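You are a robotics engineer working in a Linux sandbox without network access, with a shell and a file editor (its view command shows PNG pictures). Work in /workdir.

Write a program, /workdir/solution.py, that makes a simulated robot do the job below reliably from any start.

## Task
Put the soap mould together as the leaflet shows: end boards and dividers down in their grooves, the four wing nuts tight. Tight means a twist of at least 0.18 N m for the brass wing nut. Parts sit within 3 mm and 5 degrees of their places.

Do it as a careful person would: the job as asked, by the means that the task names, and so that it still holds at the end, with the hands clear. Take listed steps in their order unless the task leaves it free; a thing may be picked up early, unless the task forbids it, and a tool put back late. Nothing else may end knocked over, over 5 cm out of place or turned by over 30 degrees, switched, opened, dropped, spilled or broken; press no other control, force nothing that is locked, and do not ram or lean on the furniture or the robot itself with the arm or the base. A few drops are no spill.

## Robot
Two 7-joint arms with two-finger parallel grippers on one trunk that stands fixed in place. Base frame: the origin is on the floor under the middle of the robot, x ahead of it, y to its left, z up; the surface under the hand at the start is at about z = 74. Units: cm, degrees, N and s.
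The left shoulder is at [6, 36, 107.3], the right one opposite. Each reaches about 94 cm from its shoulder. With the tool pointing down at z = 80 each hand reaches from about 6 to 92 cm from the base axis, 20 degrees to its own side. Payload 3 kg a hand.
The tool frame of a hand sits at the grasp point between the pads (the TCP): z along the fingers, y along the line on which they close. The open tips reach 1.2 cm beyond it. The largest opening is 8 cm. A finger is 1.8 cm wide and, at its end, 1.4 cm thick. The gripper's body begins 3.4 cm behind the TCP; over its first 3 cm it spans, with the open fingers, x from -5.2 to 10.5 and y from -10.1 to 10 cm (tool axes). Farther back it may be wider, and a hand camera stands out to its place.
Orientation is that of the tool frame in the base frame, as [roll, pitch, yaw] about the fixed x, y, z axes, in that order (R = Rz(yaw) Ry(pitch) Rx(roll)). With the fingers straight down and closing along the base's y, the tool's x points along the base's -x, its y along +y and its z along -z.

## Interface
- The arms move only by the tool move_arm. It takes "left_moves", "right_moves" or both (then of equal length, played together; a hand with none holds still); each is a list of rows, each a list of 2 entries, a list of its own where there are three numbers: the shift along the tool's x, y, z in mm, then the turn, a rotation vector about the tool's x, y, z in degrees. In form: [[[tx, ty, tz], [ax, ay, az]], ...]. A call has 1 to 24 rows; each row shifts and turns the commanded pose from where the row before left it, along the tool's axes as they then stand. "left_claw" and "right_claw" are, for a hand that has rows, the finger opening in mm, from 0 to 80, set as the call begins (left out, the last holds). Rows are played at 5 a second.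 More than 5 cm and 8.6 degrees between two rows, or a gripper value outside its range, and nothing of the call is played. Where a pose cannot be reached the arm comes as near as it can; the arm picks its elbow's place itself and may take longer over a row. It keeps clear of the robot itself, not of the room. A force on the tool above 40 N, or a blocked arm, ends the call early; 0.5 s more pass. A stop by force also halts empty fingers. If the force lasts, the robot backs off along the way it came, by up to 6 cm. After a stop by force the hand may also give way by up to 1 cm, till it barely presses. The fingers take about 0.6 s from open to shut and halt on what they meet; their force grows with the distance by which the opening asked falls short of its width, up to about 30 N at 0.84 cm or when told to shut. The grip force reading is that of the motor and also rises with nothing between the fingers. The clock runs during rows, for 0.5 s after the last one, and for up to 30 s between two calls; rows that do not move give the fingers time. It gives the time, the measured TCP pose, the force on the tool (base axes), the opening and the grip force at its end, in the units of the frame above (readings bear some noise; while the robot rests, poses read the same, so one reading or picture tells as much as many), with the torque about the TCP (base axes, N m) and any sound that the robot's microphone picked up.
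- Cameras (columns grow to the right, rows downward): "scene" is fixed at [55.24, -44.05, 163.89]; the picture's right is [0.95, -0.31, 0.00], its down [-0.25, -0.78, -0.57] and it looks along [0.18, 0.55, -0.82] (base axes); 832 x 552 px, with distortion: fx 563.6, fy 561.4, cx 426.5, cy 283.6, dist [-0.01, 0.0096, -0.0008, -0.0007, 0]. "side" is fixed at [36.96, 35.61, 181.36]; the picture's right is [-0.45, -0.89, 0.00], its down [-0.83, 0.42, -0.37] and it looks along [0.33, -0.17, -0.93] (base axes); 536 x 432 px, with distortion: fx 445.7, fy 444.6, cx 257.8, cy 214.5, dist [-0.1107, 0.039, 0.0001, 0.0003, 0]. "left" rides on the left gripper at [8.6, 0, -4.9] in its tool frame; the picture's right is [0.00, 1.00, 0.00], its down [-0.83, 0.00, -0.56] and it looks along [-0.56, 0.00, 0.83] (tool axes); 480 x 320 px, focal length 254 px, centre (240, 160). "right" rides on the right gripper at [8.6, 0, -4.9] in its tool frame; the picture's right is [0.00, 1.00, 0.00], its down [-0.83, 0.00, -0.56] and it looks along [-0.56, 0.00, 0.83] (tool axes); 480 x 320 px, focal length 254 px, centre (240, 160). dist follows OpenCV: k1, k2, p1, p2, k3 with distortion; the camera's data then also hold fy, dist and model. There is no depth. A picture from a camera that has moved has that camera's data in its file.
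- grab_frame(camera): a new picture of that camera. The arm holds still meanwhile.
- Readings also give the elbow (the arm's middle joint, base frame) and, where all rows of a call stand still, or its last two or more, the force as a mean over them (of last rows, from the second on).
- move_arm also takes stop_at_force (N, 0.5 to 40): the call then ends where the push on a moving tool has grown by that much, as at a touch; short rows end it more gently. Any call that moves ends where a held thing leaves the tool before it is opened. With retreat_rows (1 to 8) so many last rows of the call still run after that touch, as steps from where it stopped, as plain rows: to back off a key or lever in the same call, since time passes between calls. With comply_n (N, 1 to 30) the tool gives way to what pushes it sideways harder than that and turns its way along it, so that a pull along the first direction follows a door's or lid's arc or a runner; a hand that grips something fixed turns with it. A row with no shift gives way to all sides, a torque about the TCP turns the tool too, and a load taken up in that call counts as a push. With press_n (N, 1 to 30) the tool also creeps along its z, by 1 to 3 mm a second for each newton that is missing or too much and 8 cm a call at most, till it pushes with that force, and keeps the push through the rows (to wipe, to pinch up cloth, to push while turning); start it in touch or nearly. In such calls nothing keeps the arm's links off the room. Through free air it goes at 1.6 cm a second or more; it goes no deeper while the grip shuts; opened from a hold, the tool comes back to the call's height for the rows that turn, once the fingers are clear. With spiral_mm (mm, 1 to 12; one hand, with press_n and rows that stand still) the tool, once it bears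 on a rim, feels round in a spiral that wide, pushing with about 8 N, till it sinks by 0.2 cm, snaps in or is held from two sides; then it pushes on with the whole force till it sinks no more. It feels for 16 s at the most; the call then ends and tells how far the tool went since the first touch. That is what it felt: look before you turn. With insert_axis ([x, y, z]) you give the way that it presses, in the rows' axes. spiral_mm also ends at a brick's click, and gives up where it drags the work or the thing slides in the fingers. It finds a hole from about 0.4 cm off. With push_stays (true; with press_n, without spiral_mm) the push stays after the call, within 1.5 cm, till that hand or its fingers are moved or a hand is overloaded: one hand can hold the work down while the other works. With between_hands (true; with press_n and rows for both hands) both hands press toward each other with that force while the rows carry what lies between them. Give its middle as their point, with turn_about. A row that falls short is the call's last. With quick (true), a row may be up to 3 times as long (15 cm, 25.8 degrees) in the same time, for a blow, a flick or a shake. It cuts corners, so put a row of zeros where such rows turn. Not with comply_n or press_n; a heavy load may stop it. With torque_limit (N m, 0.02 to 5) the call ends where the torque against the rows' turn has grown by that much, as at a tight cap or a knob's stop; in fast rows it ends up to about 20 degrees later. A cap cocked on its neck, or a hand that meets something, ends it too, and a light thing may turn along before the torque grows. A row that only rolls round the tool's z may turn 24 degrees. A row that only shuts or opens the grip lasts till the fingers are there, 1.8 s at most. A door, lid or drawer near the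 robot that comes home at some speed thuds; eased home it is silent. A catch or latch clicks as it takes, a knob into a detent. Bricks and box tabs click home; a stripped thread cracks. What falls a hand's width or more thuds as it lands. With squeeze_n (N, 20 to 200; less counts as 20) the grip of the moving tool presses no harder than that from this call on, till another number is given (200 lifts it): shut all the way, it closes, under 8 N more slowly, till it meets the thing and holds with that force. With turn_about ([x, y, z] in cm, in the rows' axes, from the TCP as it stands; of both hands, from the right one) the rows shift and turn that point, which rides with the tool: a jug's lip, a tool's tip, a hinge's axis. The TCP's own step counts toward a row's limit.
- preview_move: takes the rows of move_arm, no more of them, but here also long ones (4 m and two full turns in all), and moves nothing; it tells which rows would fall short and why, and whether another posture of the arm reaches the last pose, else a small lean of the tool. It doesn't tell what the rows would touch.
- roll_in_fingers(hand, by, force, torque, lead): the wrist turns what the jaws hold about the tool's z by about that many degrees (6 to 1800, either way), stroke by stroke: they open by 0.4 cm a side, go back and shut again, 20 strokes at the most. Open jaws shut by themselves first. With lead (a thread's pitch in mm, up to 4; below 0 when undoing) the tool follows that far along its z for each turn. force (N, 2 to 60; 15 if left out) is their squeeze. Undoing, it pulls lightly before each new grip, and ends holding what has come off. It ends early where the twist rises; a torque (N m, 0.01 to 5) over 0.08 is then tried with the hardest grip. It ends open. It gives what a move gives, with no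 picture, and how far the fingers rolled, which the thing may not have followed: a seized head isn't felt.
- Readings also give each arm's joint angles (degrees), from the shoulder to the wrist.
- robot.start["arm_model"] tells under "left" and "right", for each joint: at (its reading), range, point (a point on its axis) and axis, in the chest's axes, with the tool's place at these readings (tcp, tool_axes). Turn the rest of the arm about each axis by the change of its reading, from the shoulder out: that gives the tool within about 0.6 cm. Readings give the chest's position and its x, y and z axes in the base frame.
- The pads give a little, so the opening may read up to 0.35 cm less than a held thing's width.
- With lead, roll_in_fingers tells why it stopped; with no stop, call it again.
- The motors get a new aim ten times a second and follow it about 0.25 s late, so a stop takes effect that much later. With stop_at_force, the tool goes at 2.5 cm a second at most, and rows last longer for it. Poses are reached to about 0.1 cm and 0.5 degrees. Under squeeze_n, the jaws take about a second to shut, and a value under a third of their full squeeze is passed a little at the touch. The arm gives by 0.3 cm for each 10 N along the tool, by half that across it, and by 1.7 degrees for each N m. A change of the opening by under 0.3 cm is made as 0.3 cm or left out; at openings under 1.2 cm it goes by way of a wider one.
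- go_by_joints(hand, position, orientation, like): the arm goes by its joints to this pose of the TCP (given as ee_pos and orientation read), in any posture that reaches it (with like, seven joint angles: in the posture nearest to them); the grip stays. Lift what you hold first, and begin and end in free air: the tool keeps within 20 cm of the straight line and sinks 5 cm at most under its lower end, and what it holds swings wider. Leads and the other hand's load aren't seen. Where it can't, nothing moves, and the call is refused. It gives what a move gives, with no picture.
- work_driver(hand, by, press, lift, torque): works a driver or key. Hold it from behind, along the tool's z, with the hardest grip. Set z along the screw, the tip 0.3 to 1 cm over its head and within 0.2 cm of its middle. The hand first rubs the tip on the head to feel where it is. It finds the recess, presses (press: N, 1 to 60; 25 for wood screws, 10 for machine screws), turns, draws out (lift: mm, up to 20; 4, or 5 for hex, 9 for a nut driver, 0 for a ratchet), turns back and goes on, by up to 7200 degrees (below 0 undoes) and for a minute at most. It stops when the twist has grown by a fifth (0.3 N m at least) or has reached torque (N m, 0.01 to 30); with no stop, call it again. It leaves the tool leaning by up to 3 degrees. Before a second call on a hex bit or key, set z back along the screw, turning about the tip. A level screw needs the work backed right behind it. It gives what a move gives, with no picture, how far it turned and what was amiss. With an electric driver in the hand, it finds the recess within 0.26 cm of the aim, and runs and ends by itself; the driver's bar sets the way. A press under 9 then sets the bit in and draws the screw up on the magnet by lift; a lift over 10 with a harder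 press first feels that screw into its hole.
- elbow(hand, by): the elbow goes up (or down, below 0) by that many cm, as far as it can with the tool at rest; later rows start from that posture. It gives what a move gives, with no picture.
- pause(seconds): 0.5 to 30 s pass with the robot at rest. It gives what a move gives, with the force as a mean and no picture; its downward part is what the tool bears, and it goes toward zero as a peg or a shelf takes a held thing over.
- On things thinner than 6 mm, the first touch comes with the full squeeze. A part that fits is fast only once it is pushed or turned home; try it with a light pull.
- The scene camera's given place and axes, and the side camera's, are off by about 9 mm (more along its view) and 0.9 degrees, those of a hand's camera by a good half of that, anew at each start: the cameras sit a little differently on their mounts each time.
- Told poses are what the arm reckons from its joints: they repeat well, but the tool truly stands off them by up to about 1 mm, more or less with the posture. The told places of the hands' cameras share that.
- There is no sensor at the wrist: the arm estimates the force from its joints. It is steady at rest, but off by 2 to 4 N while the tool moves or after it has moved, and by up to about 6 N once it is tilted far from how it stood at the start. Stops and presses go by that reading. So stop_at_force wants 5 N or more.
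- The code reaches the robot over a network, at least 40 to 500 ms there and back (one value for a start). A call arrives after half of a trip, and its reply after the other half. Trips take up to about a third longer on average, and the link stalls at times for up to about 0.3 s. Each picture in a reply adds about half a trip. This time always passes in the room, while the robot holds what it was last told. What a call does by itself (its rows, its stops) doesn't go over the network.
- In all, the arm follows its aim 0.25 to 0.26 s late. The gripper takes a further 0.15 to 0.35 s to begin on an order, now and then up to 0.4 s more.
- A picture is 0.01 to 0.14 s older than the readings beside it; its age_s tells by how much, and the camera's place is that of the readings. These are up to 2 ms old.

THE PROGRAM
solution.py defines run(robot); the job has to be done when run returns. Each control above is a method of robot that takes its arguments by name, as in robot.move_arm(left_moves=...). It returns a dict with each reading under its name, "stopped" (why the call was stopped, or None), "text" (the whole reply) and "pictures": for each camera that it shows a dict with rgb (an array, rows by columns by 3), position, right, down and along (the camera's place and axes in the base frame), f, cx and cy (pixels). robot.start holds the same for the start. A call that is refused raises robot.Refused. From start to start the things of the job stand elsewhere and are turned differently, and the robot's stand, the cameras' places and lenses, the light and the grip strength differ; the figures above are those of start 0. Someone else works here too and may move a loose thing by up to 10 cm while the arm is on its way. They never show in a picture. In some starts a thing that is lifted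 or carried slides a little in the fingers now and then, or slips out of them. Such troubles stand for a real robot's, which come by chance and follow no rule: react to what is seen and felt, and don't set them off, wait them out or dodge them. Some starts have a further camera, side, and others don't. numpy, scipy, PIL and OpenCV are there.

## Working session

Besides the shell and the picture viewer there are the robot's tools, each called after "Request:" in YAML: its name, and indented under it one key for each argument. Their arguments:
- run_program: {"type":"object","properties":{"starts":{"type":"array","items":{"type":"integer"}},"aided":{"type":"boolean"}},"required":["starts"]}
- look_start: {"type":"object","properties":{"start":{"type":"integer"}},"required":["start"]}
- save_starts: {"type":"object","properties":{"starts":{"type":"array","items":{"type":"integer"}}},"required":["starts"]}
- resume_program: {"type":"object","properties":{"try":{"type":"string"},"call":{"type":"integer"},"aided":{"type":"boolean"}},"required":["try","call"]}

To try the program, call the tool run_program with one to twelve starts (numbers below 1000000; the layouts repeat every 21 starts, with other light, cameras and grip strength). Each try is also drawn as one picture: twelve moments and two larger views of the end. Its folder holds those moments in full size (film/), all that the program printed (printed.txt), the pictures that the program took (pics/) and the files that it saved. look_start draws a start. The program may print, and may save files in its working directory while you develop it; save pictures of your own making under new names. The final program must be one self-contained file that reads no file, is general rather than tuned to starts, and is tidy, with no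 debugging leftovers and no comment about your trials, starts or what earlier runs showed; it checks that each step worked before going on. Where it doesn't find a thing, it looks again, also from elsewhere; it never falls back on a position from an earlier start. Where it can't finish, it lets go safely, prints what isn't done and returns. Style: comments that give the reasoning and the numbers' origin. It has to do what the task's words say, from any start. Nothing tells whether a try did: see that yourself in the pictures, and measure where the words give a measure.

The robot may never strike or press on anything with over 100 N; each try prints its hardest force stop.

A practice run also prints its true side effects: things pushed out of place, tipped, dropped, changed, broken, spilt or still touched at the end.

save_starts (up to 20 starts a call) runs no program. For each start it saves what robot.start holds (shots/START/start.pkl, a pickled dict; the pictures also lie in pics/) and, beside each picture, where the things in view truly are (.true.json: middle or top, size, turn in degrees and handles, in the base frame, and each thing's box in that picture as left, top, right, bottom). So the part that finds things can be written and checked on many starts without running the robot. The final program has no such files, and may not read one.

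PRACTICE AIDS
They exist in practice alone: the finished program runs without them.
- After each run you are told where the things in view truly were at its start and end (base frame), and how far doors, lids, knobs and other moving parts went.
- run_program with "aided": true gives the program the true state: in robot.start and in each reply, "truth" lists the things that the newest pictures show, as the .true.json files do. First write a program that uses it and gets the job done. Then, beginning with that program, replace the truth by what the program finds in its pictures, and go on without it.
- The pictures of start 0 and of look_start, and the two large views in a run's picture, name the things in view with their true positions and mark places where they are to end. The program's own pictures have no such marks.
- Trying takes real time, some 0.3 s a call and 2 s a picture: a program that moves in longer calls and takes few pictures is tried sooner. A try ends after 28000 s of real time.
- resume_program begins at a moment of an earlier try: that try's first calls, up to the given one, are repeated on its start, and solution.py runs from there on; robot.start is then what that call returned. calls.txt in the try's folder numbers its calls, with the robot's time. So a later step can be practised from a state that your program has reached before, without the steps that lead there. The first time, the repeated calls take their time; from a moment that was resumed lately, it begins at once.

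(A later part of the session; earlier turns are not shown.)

```bash
cd /workdir; cat src/b_arm.py; cat src/g_plan.py
```

```text
# ---------------------------------------------------------------- one arm
def line(start, goal, step=4.5, swing=8.0, twist=None, level=True):
    """Poses along a straight line; `twist` is the whole turn about the vertical.

    With `level` the hand's lean turns with it, so that what it holds stays upright.
    Without, the lean keeps its bearing, which is what keeps far poses within reach.
    """
    twist = wrap(goal.tool_yaw - start.tool_yaw) if twist is None else twist
    carry = twist if level else 0.0
    lean, last_lean = start.tool_lean, turn([0, 0, -carry]) @ goal.tool_lean
    angle = np.hypot(twist, np.linalg.norm(last_lean - lean)) + 0.3 * min(abs(twist), np.linalg.norm(last_lean - lean))
    count = max(1, int(np.ceil(max(np.linalg.norm(goal.p - start.p) / step, angle / swing))))
    return [Pose(start.p + t * (goal.p - start.p),
                 turn(turn([0, 0, t * carry]) @ (lean + t * (last_lean - lean))) @ down(start.tool_yaw + t * twist))
            for t in np.arange(1, count + 1) / count]


class Arm:
    """Moves one hand. Rows are relative, so the commanded pose is kept here as `aim`."""

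    def __init__(self, robot, name, bench):
        self.robot, self.name, self.bench = robot, name, bench
        start = robot.start
        chest = Pose(start['chest position'], np.array(start['chest axes']).T)
        self.kinematics = Kinematics(start['arm_model'][name], chest)
        self.camera = Camera()
        self.load = self.hold = None  # the thing in the fingers, and the grip on it
        self.origin = None  # where the load was taken from
        self.gripped = self.sighted = None  # its pose in the tool frame as reckoned, and as a picture gave it then
        self.bias = np.zeros(3)
        self.read(start)
        self.look()
        self.aim = self.pose

    def read(self, reply):
        name = self.name
        R = Rotation.from_euler('xyz', reply[name + '_orientation'], degrees=True).as_matrix()
        self.told = np.array(reply[name + '_ee_pos'])
        self.pose = Pose(self.told + self.bias, R)
        self.joints = np.array(reply[name + '_joint angles'])
        self.opening = reply[name + '_opening']
        self.force = np.array(reply[name + '_contact_force'])  # DEV
        self.torque = np.array(reply[name + '_wrist_torque'])
        self.stopped = reply['stopped']

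    def look(self):
        """A picture. Its camera data give the tool's pose more finely than the readings do."""
        picture = self.robot.grab_frame(camera=self.name)['pictures'][self.name]
        view = View(picture, self.camera, self.opening)
        self.pose = view.tool
        self.bias += 0.3 * (view.tool.p - self.told - self.bias)
        return view

    def play(self, poses, claw=None, **options):
        """One row for each pose. Returns False if the robot ended the rows early."""
        if claw is not None:
            options[self.name + '_claw'] = 10.0 * claw
        for first in range(0, len(poses), 24):
            rows = []
            for pose in poses[first:first + 24]:
                step = self.aim.inverse() @ pose
                # The robot takes shifts in tenths of a mm; what is rounded off goes into the next row.
                shift, angles = np.round(10 * step.p, 1), np.round(turn_vector(step.R), 2)
                rows.append([shift.tolist(), angles.tolist()])
                self.aim = self.aim @ Pose(shift / 10, turn(angles))
            self.read(self.robot.move_arm(**{self.name + '_moves': rows}, **options))
            if self.stopped:
                self.aim = self.pose
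                return False
        return True

    def move(self, goal, step=4.5, swing=8.0, settle=0, **options):
        return self.play(line(self.aim, goal, step, swing) + [goal] * settle, **options)

    def roll(self, angle):
        """About the fingers' own axis, for which a row may be 24 degrees long."""
        count = int(abs(angle) / 23) + 1
        return self.play([self.aim @ Pose(R=turn([0, 0, angle * min(k + 1, count) / count])) for k in range(count + 1)])

    def first_yaw(self, p):
        """The yaw, over p, from which the wrist has its whole range left for tightening."""
        arm = self.kinematics
        return heading(p - arm.shoulder) + max(arm.spin * arm.low[6], arm.spin * arm.high[6]) - 4

    def turn_left(self):
        """How much farther the wrist can turn the tightening way."""
        arm = self.kinematics
        return arm.spin * self.joints[6] - min(arm.spin * arm.low[6], arm.spin * arm.high[6])

    def screw(self, axis, angle, sink=0.0, **options):
        """Clockwise about the vertical through a point."""
        count = int(np.ceil(angle / 8))
        return self.play([Pose(axis - sink * t * UP, turn([0, 0, -angle * t])) @ self.aim.shifted(-axis)
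                          for t in np.arange(1, count + 1) / count], **options)

    def twist_to(self, goal):
        """The turn about the vertical that gets there without passing the wrist's end stop."""
        arm = self.kinematics
        ends = [arm.spin * arm.wrist_angle(x.p, x.tool_yaw) + heading(x.p - arm.shoulder) for x in (self.aim, goal)]
        return ends[1] - ends[0]

    def clear_height(self, poses):
        """The TCP's height at which the hand and its load pass 1.3 cm over everything, turned as in these poses."""
        points = np.concatenate([hand_points(self.opening)] + (self.load.solids() if self.load else []))
        return self.bench.skyline + 1.3 - min((points @ pose.R[2]).min() for pose in poses)

    def travel(self, goal, claw=None):
        """Up to a clear height, across, and straight down."""
        # A board or side stays as it hangs, unless it is to be tipped.
        level = self.load and self.load.shape is not NUT and abs(self.aim.R[2, 2] - goal.R[2, 2]) < 0.03
        way = dict(twist=self.twist_to(goal), level=level)
        height = self.clear_height([self.aim] + line(self.aim, goal, **way))
        start, end = (x.at_height(max(x.p[2], height)) for x in (self.aim, goal))
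        poses = line(self.aim, start, 2.5) if start.p[2] > self.aim.p[2] + 0.01 else []
        poses += line(start, end, **way)
        descent = line(end, goal, 2.5) if end.p[2] > goal.p[2] + 0.01 else []
        if np.linalg.norm(goal.tool_lean) < 18:
            self.play(poses + [end] + descent + descent[-1:], claw)
        elif self.play(poses + [end], claw) and self.pose.near(end, 1.5, 3.0):
            # Behind a leaning hand the forearm comes low, and lower still with a drooping elbow.
            if abs(self.joints[2]) > 8:
                self.read(self.robot.elbow(hand=self.name, by=10))
            self.play(descent + [goal])
        if not self.pose.near(goal, 1.5, 3.0):
            self.aim = self.pose
            raise Failed(f'the {self.name} arm did not get to {np.round(goal.p, 1)}: {self.stopped}')
        # After a stop `aim` is only as good as a reading, and a slight twist in it adds up over a long
        # way. In free air the tool stands within 1.2 mm of its true aim, which tells that error.
        shift, angles = self.pose.p - self.aim.p, turn_vector(self.pose.R @ self.aim.R.T)
        if np.linalg.norm(shift) > 0.12:
            self.aim = Pose(self.pose.p, turn(0.5 * angles) @ self.aim.R)

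    def grip(self, opening, rows=4):
        self.play([self.aim] * rows, claw=opening)
        return self.opening

    @property
    def astray(self):
        """Whether the elbow has drifted so far that a shoulder joint may come to its end."""
        return self.joints[1] < 0 or abs(self.joints[2]) > 40

    def park(self):
        """Out of the other arm's way, with the elbow up and the upper arm leaning forward."""
        clear = self.bench.skyline + 9
        place = Pose([62.0, 56.0 * np.sign(self.kinematics.shoulder[1]), max(100.0, clear)], down(0))
        if self.aim.distance(place) > 0.5:
            top = self.aim.at_height(max(self.aim.p[2], clear))
            self.play(line(self.aim, top, 2.5) + line(top, place, twist=self.twist_to(place), level=False))
        if self.astray or self.pose.distance(place) > 1.0:
            like = self.kinematics.solve([place])[0][0]
            # If that is refused, the arm has to do with the posture that it has.
            with contextlib.suppress(self.robot.Refused):
                self.read(self.robot.go_by_joints(hand=self.name, position=place.p.tolist(),
                                                  orientation=[180.0, 0.0, 180.0], like=like.tolist()))
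                self.aim = place


# ---------------------------------------------------------------- room for the hand
def body_points():
    """The hand behind its fingers, in the tool frame, 3 mm larger than it measures in pictures."""
    angle = np.arange(0, 2 * np.pi, 0.3)
    wrist = [np.c_[5.5 * np.cos(angle), 5.5 * np.sin(angle), 0 * angle - back] for back in (11, 15, 20, 25)]
    outline = [(-2.0, -3.1, 10.6), (2.0, -3.1, 10.6), (3.4, -4.8, 10.6), (9.9, -4.8, 4.6), (11.2, -6.7, 4.6),
               (-2.0, -3.1, 10.6), (-3.4, -4.8, 10.6), (-2.8, -4.4, 2.1), (-5.4, -4.4, 2.1), (-5.5, -8.0, 2.1)]
    faces = [patch([x0, -min(y0, y1), z0], [x1 - x0, 0, z1 - z0], [0, 2 * min(y0, y1), 0], 0.9)
             for k, ((x0, z0, y0), (x1, z1, y1)) in enumerate(zip(outline, outline[1:])) if k != 4]
    return np.concatenate(wrist + faces)


BODY = body_points()


def hand_points(opening):
    outline = [(0.0, 1.25), (1.4, 1.25), (1.55, -0.6), (3.4, -3.4)]
    faces = [patch([-0.9, side * (opening / 2 + y0), z0], [0, side * (y1 - y0), z1 - z0], [1.8, 0, 0], 0.5)
             for side in (1, -1) for (y0, z0), (y1, z1) in zip(outline, outline[1:])]
    return np.concatenate(faces + [BODY])


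class Relief:
    """How high things stand over each cell of the table; they count 3 mm wider than they are."""

    def __init__(self, bench, without=()):
        self.grid = bench.fine
        heights = np.float32(bench.backdrop)
        solids = [solid for thing in bench.scene() if thing not in without for solid in thing.solids()]
        for solid in sorted(solids, key=lambda solid: solid[:, 2].max()):
            cv2.fillConvexPoly(heights, cv2.convexHull(self.grid.cells(solid)[:, ::-1].copy()), solid[:, 2].max())
        self.heights = cv2.dilate(heights, cv2.getStructuringElement(cv2.MORPH_ELLIPSE, (3, 3)))
        # The points on the forearm lie up to 4 cm apart.
        self.wide = cv2.dilate(heights, cv2.getStructuringElement(cv2.MORPH_ELLIPSE, (19, 19)))
        self.room = ndimage.distance_transform_edt(self.heights < TABLE + 0.1) * self.grid.cell

    def at(self, values, points):
        return values[tuple(np.moveaxis(self.grid.cells(points), -1, 0))]

    def admits(self, poses, opening):
        """Whether the hand can come straight down to each pose."""
        points = hand_points(opening)
        placed = np.array([pose(points) for pose in poses])
        return (placed[..., 2] > self.at(self.heights, placed) - 0.02).all(1)

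    def admits_arm(self, points):
        return (points[..., 2] > self.at(self.wide, points)).all(1)


# ---------------------------------------------------------------- a route for the base
def on_base(states, local):
    """Where a point of the base lies when the base has this x, y and yaw."""
    x, y, yaw = np.moveaxis(np.asarray(states), -1, 0)
    c, s = np.cos(np.radians(yaw)), np.sin(np.radians(yaw))
    return np.stack([x + c * local[0] - s * local[1], y + s * local[0] + c * local[1]], -1)


def base_distance(states, xy):
    """How far a place lies from the base in each of these states."""
    local = on_base(states * [0, 0, -1], np.moveaxis(xy[..., :2] - states[..., :2], -1, 0))
    return np.linalg.norm(np.maximum(np.abs(local) - np.array(BASE_SIZE[:2]) / 2, 0), axis=-1)


def spare_reach(states, task):
    """By how much the hands, with their fingers straight down, reach all their points."""
    return Kinematics.UPRIGHT_REACH - np.maximum.reduce([arm.kinematics.radius(on_base(states, p)) for arm, p in task])


class BaseRoute:
    """Slides the base, in thought, to where the hands reach their work on it.

    A state is the base's x, y and yaw. A task lists pairs of an arm and a point of the base for it to reach.
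    """

    TURN = 4.0

    def __init__(self, bench, arms):
        self.bench, self.arms = bench, arms
        self.here = bench.state
        self.nuts = [nut.middle for nut in bench.loose(NUT)]
        self.relief = Relief(bench, bench.mould() + bench.loose(NUT))

    @staticmethod
    def nearest(states, distance):
        """The least that a function of places gives along the base's rim."""
        half = np.array(BASE_SIZE[:2]) / 2
        rim = [half * [t, s] for s in (-1, 1) for t in np.linspace(-1, 1, 25)]
        rim += [half * [s, t] for s in (-1, 1) for t in np.linspace(-1, 1, 11)]
        return reduce(np.minimum, (distance(on_base(states, point)) for point in rim))

    def gaps(self, states):
        """From the base's rim to the nearest big thing, to the table's edge and to the nearest nut."""
        nuts = [base_distance(states, nut) - NUT_SPAN / 2 for nut in self.nuts]
        return (self.nearest(states, lambda xy: self.relief.at(self.relief.room, xy)),
                self.nearest(states, self.bench.inside), reduce(np.minimum, nuts, np.full(states.shape[:-1], 20.0)))

    def spare_room(self, states, points):
        """How far the base stays from these points of a hand and its arm, with 2 cm in hand."""
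        free = np.ones(self.bench.fine.shape, bool)
        free[tuple(self.bench.fine.cells(points[points[:, 2] < TAB_TOP + 0.5]).T)] = False
        room = ndimage.distance_transform_edt(free) * self.bench.fine.cell
        return self.nearest(states, lambda xy: self.relief.at(room, xy)) - 2.0

    @staticmethod
    def price(room, edge, nuts):
        """What a cm of the way costs: more through a narrow gap, or where a nut has to be put aside first."""
        return 1 + 8 * ramp(room, 2.5, 0.5) + 2 * ramp(nuts, 1.5, 0.3) + 100 * ramp(np.minimum(room, edge), 0.5, -0.5)

    def steered(self, wishes):
        """The cheapest route with a side as a firm handle, as (arm, grip, states).

        A wish is a weight and a function that gives, for states, the cm to spare.
        """
        grips = [Grip(side_seat(k) @ grip.pose, grip.width, 0.4)
                 for k in self.bench.seated(SIDE) for grip in top_grips(SIDE)[:2]]
        steps = np.arange(-34, 13), np.arange(-38, 39), np.arange(-120, 121, self.TURN)
        offsets = np.stack(np.meshgrid(*steps, indexing='ij'), -1)
        states, away = self.here + offsets, np.abs(offsets / [1, 1, self.TURN]).max(-1)
        room, edge, nuts = self.gaps(states)
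        price = self.price(room, edge, nuts)
        # Reach to spare and room around the mould are worth a longer way.
        lack = sum(weight * np.maximum(1.0 - spare, 0) + 6 * np.maximum(3.0 - spare, 0)
                   for weight, spare in ((weight, wish(states)) for weight, wish in wishes))
        lack += 6 * np.maximum(4 - room, 0) + 8 * np.maximum(3 - edge, 0) + np.maximum(6 - nuts, 0) + 5 * price
        # From a tight spot the first steps may have to be tight too.
        free = (np.minimum(room, edge) > 0.5) | (away <= 4)
        routes = []
        for arm, grip in itertools.product(self.arms, grips):
            hand = on_base(states, grip.pose.p)
            usable = free & arm.kinematics.reaches_upright(hand, states[..., 2] + grip.pose.tool_yaw)
            if usable[away == 0]:
                cost, before = self.costs(usable, price, (away == 0)[usable].argmax())
                total = cost + lack[usable]
                nodes = [total.argmin()]
                while before[nodes[-1]] >= 0:
                    nodes.append(before[nodes[-1]])
                # The steps of the grid are smoothed out.
                path = np.pad(states[usable][nodes[::-1]], [(1, 1), (0, 0)], 'edge')
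                routes.append((total.min(), arm, grip, ndimage.uniform_filter1d(path, 3, axis=0)))
        return min(routes, key=lambda route: route[0])[1:] if routes else None

    def costs(self, usable, price, start):
        """The cost of getting to each usable state, and the state before it."""
        number = np.where(usable, usable.cumsum().reshape(usable.shape) - 1, -1)
        links = []
        for step in itertools.product((-1, 0, 1), repeat=3):
            others = ndimage.shift(number, step, order=0, cval=-1)
            both = usable & (others >= 0)
            # A turn counts as the way of a point 10 cm from the middle.
            length = np.linalg.norm(np.multiply(step, [1, 1, 10 * np.radians(self.TURN)]))
            links.append((number[both], others[both], length * price[both]))
        rows, columns, lengths = map(np.concatenate, zip(*links))
        return dijkstra(sparse.csr_matrix((lengths, (rows, columns))), indices=start, return_predecessors=True)

    def trailing(self, handle, shift):
        """The states that the base goes through when one point of it is dragged along a line.

        It turns like a trailer; its feet rub at about 13.5 cm from its middle.
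        """
        path, step = [self.here], shift / 8
        for _ in range(8):
            lever = on_base(path[-1], handle) - path[-1][:2]
            angle = (lever[0] * step[1] - lever[1] * step[0]) / (13.5 ** 2 + lever @ lever)
            path.append(path[-1] + [*(step + angle * lever[::-1] * [1, -1]), np.degrees(angle)])

    def dragged(self, task):
        """Pulls of 6 cm by a stud, as (stud, states), those first that bring the task nearest."""
        pulls = [(stud, self.trailing(stud, shift)) for stud in STUDS for shift in circle(0, 0, 6.0)]
        paths = np.array([path for _, path in pulls])
        gain = spare_reach(paths[:, -1], task) - spare_reach(self.here, task)
        # A far stud wants a leaning hand.
        lean = [max(0, -max(spare_reach(self.here, [(arm, stud)]) for arm in self.arms)) for stud, _ in pulls]
        merit = gain - 0.3 * self.price(*self.gaps(paths[:, 1:])).mean(1) - 0.2 * np.array(lean)
        return [pulls[k] for k in np.argsort(-merit) if gain[k] > 0.5 and merit[k] > -6]
```

```bash
cd /workdir; cat src/f_bench.py
```

```text
# ---------------------------------------------------------------- what stands where
# The share of met edges is 0.8 or more for a part that is there, and mostly under 0.5 for a wrong guess.
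FOUND = 0.62
# Less will do for a part that turns out to be just where it was; an empty place gives under 0.3.
STILL_THERE = 0.45
HALF_TURN = Pose.flat(0, 0, 0, 180)
PARTS = {BASE: 1, BLOCK: 1, SIDE: 2, END: 2, DIVIDER: 4, NUT: 4}
STUDS = np.array([[x, y, STUD_HEIGHT] for x in (-STUD_X, STUD_X) for y in (-STUD_Y, STUD_Y)])


def standing(x, y, yaw):
    return Pose.flat(x, y, TABLE, yaw)


def side_seat(k):
    """In the base's frame; the grooves face inward."""
    return Pose.flat(0, (-STUD_Y, STUD_Y)[k], BASE_SIZE[2], 180 * k)


def board_seat(k):
    return Pose([GROOVE_X[k], 0, BASE_SIZE[2]])


def nut_seats(k):
    """A nut may point any way on its stud, and be up to 7 mm short of the rim."""
    return [Pose.flat(*STUDS[k, :2], RIM - TABLE + 0.2, yaw) for yaw in range(0, 180, 15)]


def slot(k):
    return Pose([SLOT_X[k], 0, SLOT_FLOOR])


def circle_points(radius):
    return np.insert(circle(0, 0, radius), 2, 0, axis=1)


class Bench:
    """The table and the things on it."""

    def __init__(self):
        self.coarse, self.fine = Grid(0.5), Grid(0.2)
        self.things = []
        self.front = self.right = self.left = self.backdrop = None

    def all(self, shape):
        return [thing for thing in self.things if thing.shape is shape]

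    def loose(self, shape):
        return [thing for thing in self.all(shape) if thing.seat is None]

    def seated(self, shape):
        return {thing.seat: thing for thing in self.all(shape) if thing.seat is not None}

    def missing(self, shape):
        return PARTS[shape] - len(self.all(shape))

    def at(self, pose):
        return any(np.linalg.norm(thing.pose.p - pose.p) < 1.5 for thing in self.things)

    @property
    def base(self):
        return next(iter(self.all(BASE)), None)

    @property
    def block(self):
        return next(iter(self.all(BLOCK)), None)

    @property
    def state(self):
        """The base's x, y and yaw."""
        return np.append(self.base.pose.p[:2], self.base.pose.yaw)

    @property
    def skyline(self):
        """The top of the tallest thing in the work area, which as a rule is a divider in the mould."""
        return max([TAB_TOP] + [solid[:, 2].max() for thing in self.scene() for solid in thing.solids()])

    def scene(self, holder=None):
        return [t for t in self.things if t.holder in (None, holder)]

    def mould(self):
        """The base and what has been put on it."""
        return [self.base] + [t for t in self.things if t.seat is not None]

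    def rack(self):
        """The block and the boards that are still in it."""
        return self.all(BLOCK) + [t for t in self.things if t.racked]

    def inside(self, xy):
        """How far a place lies inside the table's edges."""
        x, y = xy[..., 0], xy[..., 1]
        return np.minimum.reduce([x - self.front, y - self.right, self.left - y])

    def find_table(self, views):
        """Its edges, where the grey top gives way to the orange floor, and the things along its back."""
        grid = self.fine
        filled = evidence(views, 'filled', TABLE, grid)
        xs, ys = grid.xy[:, 0, 0], grid.xy[0, :, 1]
        bare_rows = np.median(filled[:, np.abs(ys - 5) < 45], axis=1) < -0.5
        self.front = xs[bare_rows.argmax()]
        strip = filled[(xs > self.front + 3) & (xs < self.front + 18)]
        bare_columns = ndimage.binary_opening(np.percentile(strip, 30, axis=0) < -0.8, np.ones(10))
        self.right, self.left = ys[bare_columns][[0, -1]]
        # The leaflet leans back by 30 degrees from its white lower edge; the job's parts end at about x = 90.
        white = ndimage.binary_opening(evidence(views, 'board top', TABLE, grid) > 0, np.ones((3, 30)))
        behind = np.maximum.accumulate(white & (grid.xy[..., 0] > 88), axis=0)
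        behind = ndimage.binary_dilation(behind, np.ones((5, 15))) | (grid.xy[..., 0] > 106)
        self.backdrop = TABLE + np.minimum(behind * 1.5 + behind.cumsum(0) * grid.cell / np.tan(np.radians(30)), 28)

    def places(self, views, material, z, shape, place, yaws, count):
        """Where a shape may be, going by where its material shows at height z."""
        grid = self.coarse if shape.high[0] > 10 else self.fine
        seen = evidence(views, material, z, grid, self.scene())
        # A side may stand out over the table's edge; the yellow tape along that edge would pass for brass.
        seen = np.where(self.inside(grid.xy) > {SIDE: -3.0, NUT: 2.8}.get(shape, 0.0), seen, np.float32(0))
        found = candidates(shape.corners, place, seen, grid, 1.0 if shape is NUT else 1.5, yaws, count)
        return [pose for score, pose in found if score > 0.25]

    def add(self, shape, poses, views, freedom=STANDING, reaches=SEARCHING, others=(), least=FOUND):
        """Takes the guess that fits the views best as a new thing, if any fits and one is missing."""
        if not self.missing(shape):
            return None
        things = [Thing(shape, pose) for pose in poses]
        shares = [fit([thing], views, self.scene() + list(others), freedom, reaches) for thing in things]
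        best = things[np.argmax(shares)]
        print('  add', shape.name, best.middle, np.round(shares, 2))  # DEV
        if max(shares) < least or any(np.linalg.norm(t.middle - best.middle) < 1.5 for t in self.things):
            return None
        self.things.append(best)
        return best

    def locate_mould(self, views, mould):
        """Moves the base, and what was on it when last seen, to where the views show it, the same way round."""
        base = mould[0]
        last = base.pose

        def guesses():
            yield from [last] if last else []
            for z in (TABLE + 1, RIM - 2):
                yield from self.places(views, 'filled', z, BASE, standing, np.arange(0, 180, 2), 3)
        parts = [(thing.shape, last.inverse() @ thing.pose) for thing in mould[1:]]
        # A side may have got on to its studs unnoticed.
        builds = [parts] + [parts + [(SIDE, side_seat(k))] for k in (0, 1) if last and len(parts) < 2]
        for pose in guesses():
            if last and abs(wrap(pose.yaw - last.yaw)) > 90:
                pose = pose @ HALF_TURN
            groups = [[Thing(BASE, pose)] + [Thing(shape, pose @ place) for shape, place in build] for build in builds]
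            shares = [fit(group, views, self.things, reaches=SEARCHING) for group in groups]
            print('  base', pose.p, np.round(shares, 2))  # DEV
            if max(shares) > FOUND:
                base.pose = last or Pose()
                return place_together(mould, groups[np.argmax(shares)][0].pose)
        raise Failed('the base was not found')

    def follow_mould(self, views, holder):
        """Finds the mould again while a hand holds a part."""
        known, mould = self.things, self.mould()
        self.things = [thing for thing in known if thing.holder == holder]
        try:
            self.locate_mould(views, mould)
        finally:
            self.things = known

    def find_block(self, views, last):
        """The light tops of its boards give it away; with few of them left, its own outline does."""
        def boards(pose):
            return [Thing(shape, pose @ slot(k)) for k, shape in enumerate(BOARDS)]

        def guesses():
            yield from [last] if last else []
            seen = evidence(views, 'board top', TABLE + SLOT_FLOOR + END_SIZE[2], self.fine, self.scene())
            seen[self.inside(self.fine.xy) <= 0] = 0
            solids = [board.solids()[0] for board in boards(Pose())]
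            yield from (pose for _, pose in candidates(solids, standing, seen, self.fine, 1.5, np.arange(0, 180, 3), 3))
            yield from self.places(views, 'filled', TABLE + 1.5, BLOCK, standing, np.arange(0, 180, 2), 5)
        for pose in guesses():
            if block := self.add(BLOCK, [pose], views, others=boards(pose)):
                every = boards(block.pose)
                for board in every:
                    others = [b for b in every if b is not board and not self.at(b.pose)]
                    if found := self.add(board.shape, [board.pose], views, IN_SLOT, SEARCHING[1:], others):
                        found.racked = True
                return

    def find_seated(self, views, shape, seats, before):
        """Parts of this shape in their seats, which are given by their numbers in the base's frame.

        `before` is what was on the base when it was last seen.
        """
        others = [thing for thing in before if shape is SIDE and thing.shape is not SIDE]
        for k, poses in seats.items():
            least = STILL_THERE if any(thing.shape is shape and thing.seat == k for thing in before) else FOUND
            self.add(shape, [self.base.pose @ pose for pose in poses], views, SEATED, SEARCHING[2:], others, least)
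            for thing in self.loose(shape):
                if self.sits(thing, k):
                    thing.seat = k

    def sits(self, thing, k, within=0.28):
        """Whether a part is down in that seat; the task allows 3 mm. A nut need only be on its stud."""
        place = self.base.pose.inverse() @ thing.pose
        if thing.shape is NUT:
            return np.linalg.norm(place.p[:2] - STUDS[k, :2]) < 0.4 and place.lean < 8
        seat = side_seat(k) if thing.shape is SIDE else board_seat(k)
        return np.linalg.norm(place.p - seat.p) < within and place.lean < 2.5

    def find_all(self, views):
        """Works out afresh where every part is, whatever has happened to it."""
        mould, last_block = self.mould() if self.base else [Thing(BASE, None)], self.block and self.block.pose
        known, self.things = self.things, []
        if self.front is None:
            self.find_table(views)
        try:
            self.locate_mould(views, mould)
        except Failed:
            self.things = known
            raise
        self.things, pose = mould[:1], mould[0].pose
        rim = np.linspace([-11, -0.3, SIDE_SIZE[2]], [11, -0.3, SIDE_SIZE[2]], 12)
        seats = {k: [side_seat(k)] for k in (0, 1) if coverage(views, 'beech top', (pose @ side_seat(k))(rim)) > 0.5}
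        self.find_seated(views, SIDE, seats, mould[1:])
        framed = len(self.mould()) == 3
        grooves = {shape: {k: [board_seat(k)] for k in range(6) if framed and BOARDS[k] is shape}
                   for shape in (DIVIDER, END)}
        for shape, seats in grooves.items():
            self.find_seated(views, shape, seats, mould[1:])
        if framed:
            brass = [coverage(views, 'brass', pose(stud + circle_points(0.6))) for stud in STUDS]
            self.find_seated(views, NUT, {k: nut_seats(k) for k in range(4) if brass[k] > 0.2}, mould[1:])
        self.find_block(views, last_block)
        if self.missing(SIDE):
            yaws = np.arange(0, 180, 1.5)
            for pose in self.places(views, 'beech top', TABLE + SIDE_SIZE[2], SIDE, standing, yaws, 4):
                self.add(SIDE, [pose, pose @ HALF_TURN], views)
        while self.missing(SIDE) and self.find_fallen(views, SIDE):
            pass
        self.find_nuts(views)
        for shape, seats in grooves.items():
            while self.missing(shape) and self.find_fallen(views, shape):
                # It may have hidden one that is in its grooves.
                self.find_seated(views, shape, seats, mould[1:])

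    def find_fallen(self, views, shape):
        """A side or board that lies or leans anyhow, on the table or on the other things."""
        def known_ground(points):
            backdrop = self.backdrop[tuple(np.moveaxis(self.fine.cells(points), -1, 0))]
            return (self.inside(points) > 0) & (backdrop < TABLE + 0.1)
        grid = self.coarse
        points = np.stack([grid.points(TABLE + z) for z in np.arange(-0.3, 30 if shape is SIDE else 16, grid.cell)], 2)
        votes = unexplained(views, shape, self.scene(), points, known_ground)
        votes[~known_ground(points) | (points[..., 2] < TABLE)] = -2
        poses = plate_poses(shape, votes, points[0, 0, 0], grid.cell)
        # Only a divider has a top, and only a side has two different faces.
        flip = Pose([0, 0, shape.high[2]], turn([0, 180, 0]))
        poses = [pose @ flip if shape is not DIVIDER and pose.lean > 90 else pose for pose in poses]
        poses += [pose @ HALF_TURN for pose in poses if shape is SIDE]
        # Grooves that face the table lie in the dark, and a third of the side's edges with them.
        return poses and self.add(shape, poses, views, ANYHOW, least=STILL_THERE if shape is SIDE else FOUND)

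    def find_nuts(self, views):
        def guesses():
            yield from self.places(views, 'brass', TABLE + 0.6, NUT, lying_nut, np.arange(0, 360, 12), 8)
            yield from self.places(views, 'brass', TABLE + 1.0, NUT, standing, np.arange(0, 180, 12), 8)
        for pose in guesses() if self.missing(NUT) else ():
            x, y, _ = Thing(NUT, pose).middle
            self.add(NUT, [lying_nut(x, y, pose.yaw, rest) for rest in NUT_RESTS] + [standing(x, y, pose.yaw)], views)
            if not self.missing(NUT):
                break
```

```bash
cd /workdir; cat src/a_core.py; for f in x2 x8 x9 x10; do echo "#### $f"; cat dev/$f.py; done
```

```text
"""Puts the soap mould together in the leaflet's order: sides, end boards, dividers, wing nuts.

The hand cameras survey the table, and models of the parts are fitted to the pictures' edges.
The loose base is slid to where the hands reach their work on it. The wing nuts lie on their
sides, so each is stood up first. After any mishap the hands let go and the table is surveyed anew.

Lengths are in cm and angles in degrees, in the robot's base frame.
"""
import contextlib
import itertools
from functools import cached_property, reduce

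import cv2
import numpy as np
from scipy import ndimage, sparse
from scipy.optimize import least_squares
from scipy.sparse.csgraph import dijkstra
from scipy.spatial import ConvexHull
from scipy.spatial.distance import cdist
from scipy.spatial.transform import Rotation

# ---------------------------------------------------------------- the parts
# Sizes as measured in rectified close-ups. The mould's own x runs along it.
TABLE = 74.0
BASE_SIZE = (30.0, 13.2, 1.8)
STUD_X, STUD_Y, STUD_RADIUS, STUD_HEIGHT = 12.8, 4.7, 0.4, 7.7
SIDE_SIZE = (28.8, 2.4, 5.2)
HOLE_RADIUS = 0.45
GROOVE_X = (-10.3, -6.0, -2.0, 2.0, 6.0, 10.3)
GROOVE_WIDTH = (1.12, 0.52, 0.52, 0.52, 0.52, 1.12)
GROOVE_DEPTH = 0.5
BLOCK_SIZE = (24.0, 9.0, 2.4)
SLOT_X = (-10.0, -6.0, -2.0, 2.0, 6.0, 10.0)
SLOT_FLOOR = 0.8
END_SIZE = (1.0, 7.8, 5.2)
DIVIDER_SIZE = (0.4, 7.8, 5.2)
TAB_WIDTH, TAB_HEIGHT = 3.6, 1.8
FLOOR = TABLE + BASE_SIZE[2]
RIM = FLOOR + SIDE_SIZE[2]
STUD_TOP = TABLE + STUD_HEIGHT
TAB_TOP = FLOOR + DIVIDER_SIZE[2] + TAB_HEIGHT
# The nut's frame: origin in its bearing face, x along the wings, z up the thread.
WING_TIP = np.array([0.0, 0.0, 1.45])
NUT_SPAN = 3.8
# How it lies, on both wings, on its body and one wing, or upside down: its axis' lean, its roll, its middle's height.
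NUT_RESTS = ((114.0, 0.0, 0.6), (95.0, 12.0, 0.68), (95.0, -12.0, 0.68), (180.0, 0.0, 1.0))
PITCH = 0.125

UP = np.array([0.0, 0.0, 1.0])


class Failed(Exception):
    """A step did not work; the message says which."""


# ---------------------------------------------------------------- geometry
def unit(v):
    return v / np.maximum(np.linalg.norm(v, axis=-1, keepdims=True), 1e-12)


def wrap(angle, period=360.0):
    return (angle + period / 2) % period - period / 2


def turn(vector):
    return Rotation.from_rotvec(vector, degrees=True).as_matrix()


def turn_vector(R):
    return Rotation.from_matrix(R).as_rotvec(degrees=True)


def heading(v):
    return np.degrees(np.arctan2(v[..., 1], v[..., 0]))


def down(yaw, tilt=0.0):
    """Fingers down. At yaw 0 the camera is on the robot's side and looks ahead;
    a tilt above 0 swings the fingers toward the camera and so raises it."""
    return turn([0, 0, yaw]) @ np.diag([-1.0, 1.0, -1.0]) @ turn([0, tilt, 0])


class Pose:
    def __init__(self, p=(0.0, 0.0, 0.0), R=np.eye(3)):
        self.p, self.R = np.array(p, float), np.array(R, float)

    @staticmethod
    def flat(x, y, z, yaw):
        return Pose([x, y, z], turn([0, 0, yaw]))

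    def __matmul__(self, other):
        return Pose(self.p + self.R @ other.p, self.R @ other.R)

    def __call__(self, points):
        return np.asarray(points, float) @ self.R.T + self.p

    def inverse(self):
        return Pose(-self.R.T @ self.p, self.R.T)

    def shifted(self, by):
        return Pose(self.p + by, self.R)

    def raised(self, by):
        return self.shifted(by * UP)

    def at_height(self, z):
        return self.raised(z - self.p[2])

    @property
    def yaw(self):
        return heading(self.R[:, 0])

    @property
    def lean(self):
        return np.degrees(np.arccos(np.clip(self.R[2, 2], -1, 1)))

    @property
    def tool_lean(self):
        """The rotation vector that swings fingers pointing straight down to where these point."""
        axis = np.cross(-UP, self.R[:, 2])
        return unit(axis) * np.degrees(np.arctan2(np.linalg.norm(axis), -self.R[2, 2]))

    @property
    def tool_yaw(self):
        """The yaw of `down` that is left once the lean is taken out."""
        x, y = self.R[:, 0], self.R[:, 1]
        return np.degrees(np.arctan2(-x[1] - y[0], y[1] - x[0]))

    def distance(self, other):
        return np.linalg.norm(self.p - other.p)

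    def near(self, other, distance, angle):
        return self.distance(other) < distance and np.linalg.norm(turn_vector(self.R.T @ other.R)) < angle


# The hand camera's nominal place in the tool frame; its columns are right, down, along.
MOUNT = Pose([8.6, 0.0, -4.9], [[0, -0.82688, -0.56238], [1, 0, 0], [0, -0.56238, 0.82688]])


# ---------------------------------------------------------------- kinematics
class Kinematics:
    """The arm as robot.start describes it, to judge poses before going there."""

    # Upper arm and forearm add up to 71.9 cm; near that the arm steers poorly.
    EASY_REACH, UTMOST_REACH = 70.6, 71.6
    # So far from the shoulder the fingers still point straight down, with 1 cm in hand.
    UPRIGHT_REACH = 78.3

    def __init__(self, model, chest):
        self.at = np.array(model['at'])
        self.low, self.high = np.array(model['range']).T + [[6], [-6]]
        self.points = chest(model['point'])
        self.axes = unit(np.array(model['axis']) @ chest.R.T)
        self.tool = chest @ Pose(model['tcp'], np.array(model['tool_axes']).T)
        self.shoulder = self.points[0]
        # Which way the first and last joints turn the hand about the vertical; the arms are mirror images.
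        self.swing, self.spin = np.sign(self.axes[[0, 6], 2])

    def wrist_angle(self, p, yaw):
        """The last joint's angle for fingers that point down with this yaw."""
        middle = (self.low[6] + self.high[6]) / 2
        return middle + wrap(self.spin * (yaw - heading(p[..., :2] - self.shoulder[:2])) - middle)

    def radius(self, p):
        return np.linalg.norm(p[..., :2] - self.shoulder[:2], axis=-1)

    def reaches_upright(self, p, yaw):
        angle = self.wrist_angle(p, yaw)
        return (self.radius(p) < self.UPRIGHT_REACH) & (angle > self.low[6]) & (angle < self.high[6])

    def forward(self, q):
        R, t = np.tile(np.eye(3), (len(q), 1, 1)), np.zeros((len(q), 3))
        points, axes = [], []
        for point, axis, angle in zip(self.points, self.axes, (q - self.at).T):
            points.append(R @ point + t)
            axes.append(R @ axis)
            R = R @ turn(angle[:, None] * axis)
            t = points[-1] - R @ point
        return R @ self.tool.p + t, R @ self.tool.R, np.stack(points, 1), np.stack(axes, 1)

    def solve(self, poses):
        """Elbow-up joint angles for each pose and the wrist's distance from the shoulder, infinite out of range."""
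        p, R = np.array([x.p for x in poses]), np.array([x.R for x in poses])
        q = np.tile([0.0, 40.0, 0.0, 95.0, 0.0, 45.0, 0.0], (len(p), 1))
        q[:, 0] = self.swing * heading(p - self.shoulder)
        q[:, 6] = upright = self.wrist_angle(p, np.array([x.tool_yaw for x in poses]))
        for _ in range(20):
            tcp, axes_now, points, axes = self.forward(q)
            error = np.c_[p - tcp, 30 * np.radians(turn_vector(R @ axes_now.transpose(0, 2, 1)))]
            size = np.linalg.norm(error, axis=1)
            J = np.concatenate([np.cross(axes, tcp[:, None] - points), 30 * axes], 2)
            J[:, 2] = 0
            step = error * np.minimum(1, 15 / np.maximum(size, 1e-9))[:, None]
            dq = J @ np.linalg.solve(J.transpose(0, 2, 1) @ J + 2 * np.eye(6), step[..., None])
            q = q + np.degrees(dq[..., 0])
        stretch = np.linalg.norm(points[:, 4] - self.shoulder, axis=1)
        inside = ((q > self.low) & (q < self.high)).all(1) & (upright > self.low[6]) & (upright < self.high[6])
        # The wrist stays unflipped; only when it is well bent does it come round farther smoothly.
        inside &= np.abs(q[:, 4]) < np.where(q[:, 5] > 35, 135, 100)
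        return q, np.where((size < 0.1) & inside, stretch, np.inf)

    def within(self, q, stretch, strained=False):
        """Unless strained, the elbow and the wrist both keep a bend."""
        return stretch < self.UTMOST_REACH if strained else (stretch < self.EASY_REACH) & (q[:, 5] > 12)

    def reaches(self, pose):
        return self.within(*self.solve([pose]))[0]

    def forearm(self, q):
        """Points on the forearm's end, which lies beside the wrist toward the other arm and is 11 cm thick.

        It swings down with the elbow's drift, so it counts the thicker the farther out.
        """
        _, _, points, axes = self.forward(q)
        back, inward = -self.swing * axes[:, 4], self.swing * axes[:, 5]
        local = np.array([[x, s, z] for s in (-6, -2, 2, 6, 10, 13) for along in (0, 5)
                          for x, z in circle(along, 0, 5.5 + 0.2 * max(s, 0))])
        return points[:, 4:5] + local @ np.stack([back, inward, np.cross(back, inward)], 1)
#### x2
def run(robot):
    job=begin(robot)
    try: job.finish()
    except Exception: print(traceback.format_exc()[-500:])
#### x8
class Stop(Exception): pass
def run(robot):
    job=begin(robot,'/workdir/runs/056_start1017/state_266.pkl')
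    job.unfinished=[]
    def stop(*a): raise Stop
    Job.insert_boards=stop
    try:
        job.right_side(job.bench.loose(SIDE)[0]); job.let_go()
        job.finish()
    except Stop: print('[sides on]')
    except Exception: print(traceback.format_exc()[-700:])
#### x9
def new_grip(nut,yaw,tilt,bias):
    R=down(nut.yaw+yaw,tilt)
    corners=nut(np.concatenate(NUT.corners)); along=corners@R[:,1]
    ends=corners[[along.argmin(),along.argmax()]]
    tip=np.argmax((ends-nut.p)@nut.R[:,2])
    point=ends.mean(0); d=ends[tip]-point; point=point+bias*(d-(d@R[:,1])*R[:,1])
    return Grip(nut.inverse()@skimming(point,R),np.ptp(along),0.6,spread=2.5)
def run(robot):
    job=begin(robot,'/workdir/runs/050_start1012/state_%d.pkl'%N0); b=job.bench; arm=job.left
    nut=min(b.loose(NUT),key=lambda t:np.linalg.norm(t.middle[:2]-[68,55]))
    k=0
    for yaw,tilt,bias in TESTS:
        try:
            if nut.pose.lean>150: job.move_nut(nut); nut=b.things[-1]
            # lay it so that the hand has a handy yaw
            want=(180 if tilt>25 else 0)-yaw
            if abs(wrap(nut.pose.yaw-want))>50 or np.linalg.norm(nut.middle[:2]-[72,50])>4:
                goals=[lying_nut(72,50,want+d) for d in (0,10,-10,20,-20,30,-30)]
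                job.carry(nut,[lying_grip(nut.pose,y,t) for t in (0,10,20) for y in (90,270)],goals)
                b.things.remove(nut); b.find_nuts([arm.look()]); nut=b.things[-1]
            g=Grip(nut.pose.inverse()@skimming(nut.pose([0,0,0.5])*[1,1,0]+[0,0,TABLE+bias+.35],down(nut.pose.yaw+yaw,tilt),TABLE+bias-.08),1.2,1.0)
            g.holds=lambda o:o>.1; p0=nut.pose
            job.close_on(arm,[nut],g); p0=nut.pose; o=arm.opening; top=arm.aim
            arm.move(top.raised(8),step=2.5); arm.move(top.raised(8).shifted([0,9,0])); arm.move(top.raised(8)); v=arm.look(); o2=arm.opening
            cv2.imwrite(f'g_{k:02d}.png',v.rgb[...,::-1]); k+=1
            arm.move(top.raised(1),step=2.5); arm.move(top,step=.5,stop_at_force=10); arm.grip(g.opening); arm.hold=None; job.unfinished=[]
            arm.move(arm.aim.raised(7),step=2)
            b.things.remove(nut); b.find_nuts([arm.look()]); nut=b.things[-1]
            print(f'! yaw {yaw} tilt {tilt} bias {bias} width {g.width:.2f} open {o} {o2} moved {np.linalg.norm(nut.pose.p-p0.p):.2f} turned {wrap(nut.pose.yaw-p0.yaw):.0f} lean {nut.pose.lean:.0f} n {len(b.loose(NUT))}')
        except Exception:
            print('!',yaw,tilt,traceback.format_exc()[-60:]); job.let_go(); job.unfinished=[]
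            if nut in b.things: b.things.remove(nut)
            b.find_nuts([arm.look()]); nut=b.things[-1]
            if len(b.loose(NUT))<4: break
TESTS=[(0,0,h) for h in (0.6,0.7,0.8,0.9,1.0)]+[(y,t,h) for h in (0.7,0.85) for y,t in ((20,0),(-35,0),(50,0),(0,10),(0,20),(-20,20),(0,40),(25,40),(-50,40))]
N0=225
#### x10
class Stop(Exception): pass
def run(robot):
    # recovery test: lets go of a side somewhere on its way
    job=begin(robot); rng=np.random.default_rng(int(abs(robot.start['left_ee_pos'][0])*1000))
    def stop(*a): raise Stop
    Job.insert_boards=stop
    ins=Job.insert; n=[int(rng.integers(2))]
    def insert(self,arm,k,seat,depth,place,short=0.0):
        n[0]-=1
        if n[0]!=-1: return ins(self,arm,k,seat,depth,place,short)
        end=self.bench.base.pose@seat.raised(depth+2.2)@arm.load.pose.inverse()
        top=arm.aim.at_height(end.p[2]); path=line(arm.aim,top,2.5); nl=len(path); path+=line(top,end,twist=arm.twist_to(end))
        cut=int(rng.integers(nl-1,len(path)))
        arm.play(path[:cut]); at=arm.pose.p; arm.play(path[cut:cut+3]+[path[cut:cut+3][-1]]*2,claw=3.6)
        print('! drop',cut,nl,len(path),at); raise Failed('test drop')
    Job.insert=insert
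    try: job.finish()
    except Stop: print('[sides on]')
    except Exception: print(traceback.format_exc()[-700:])
```

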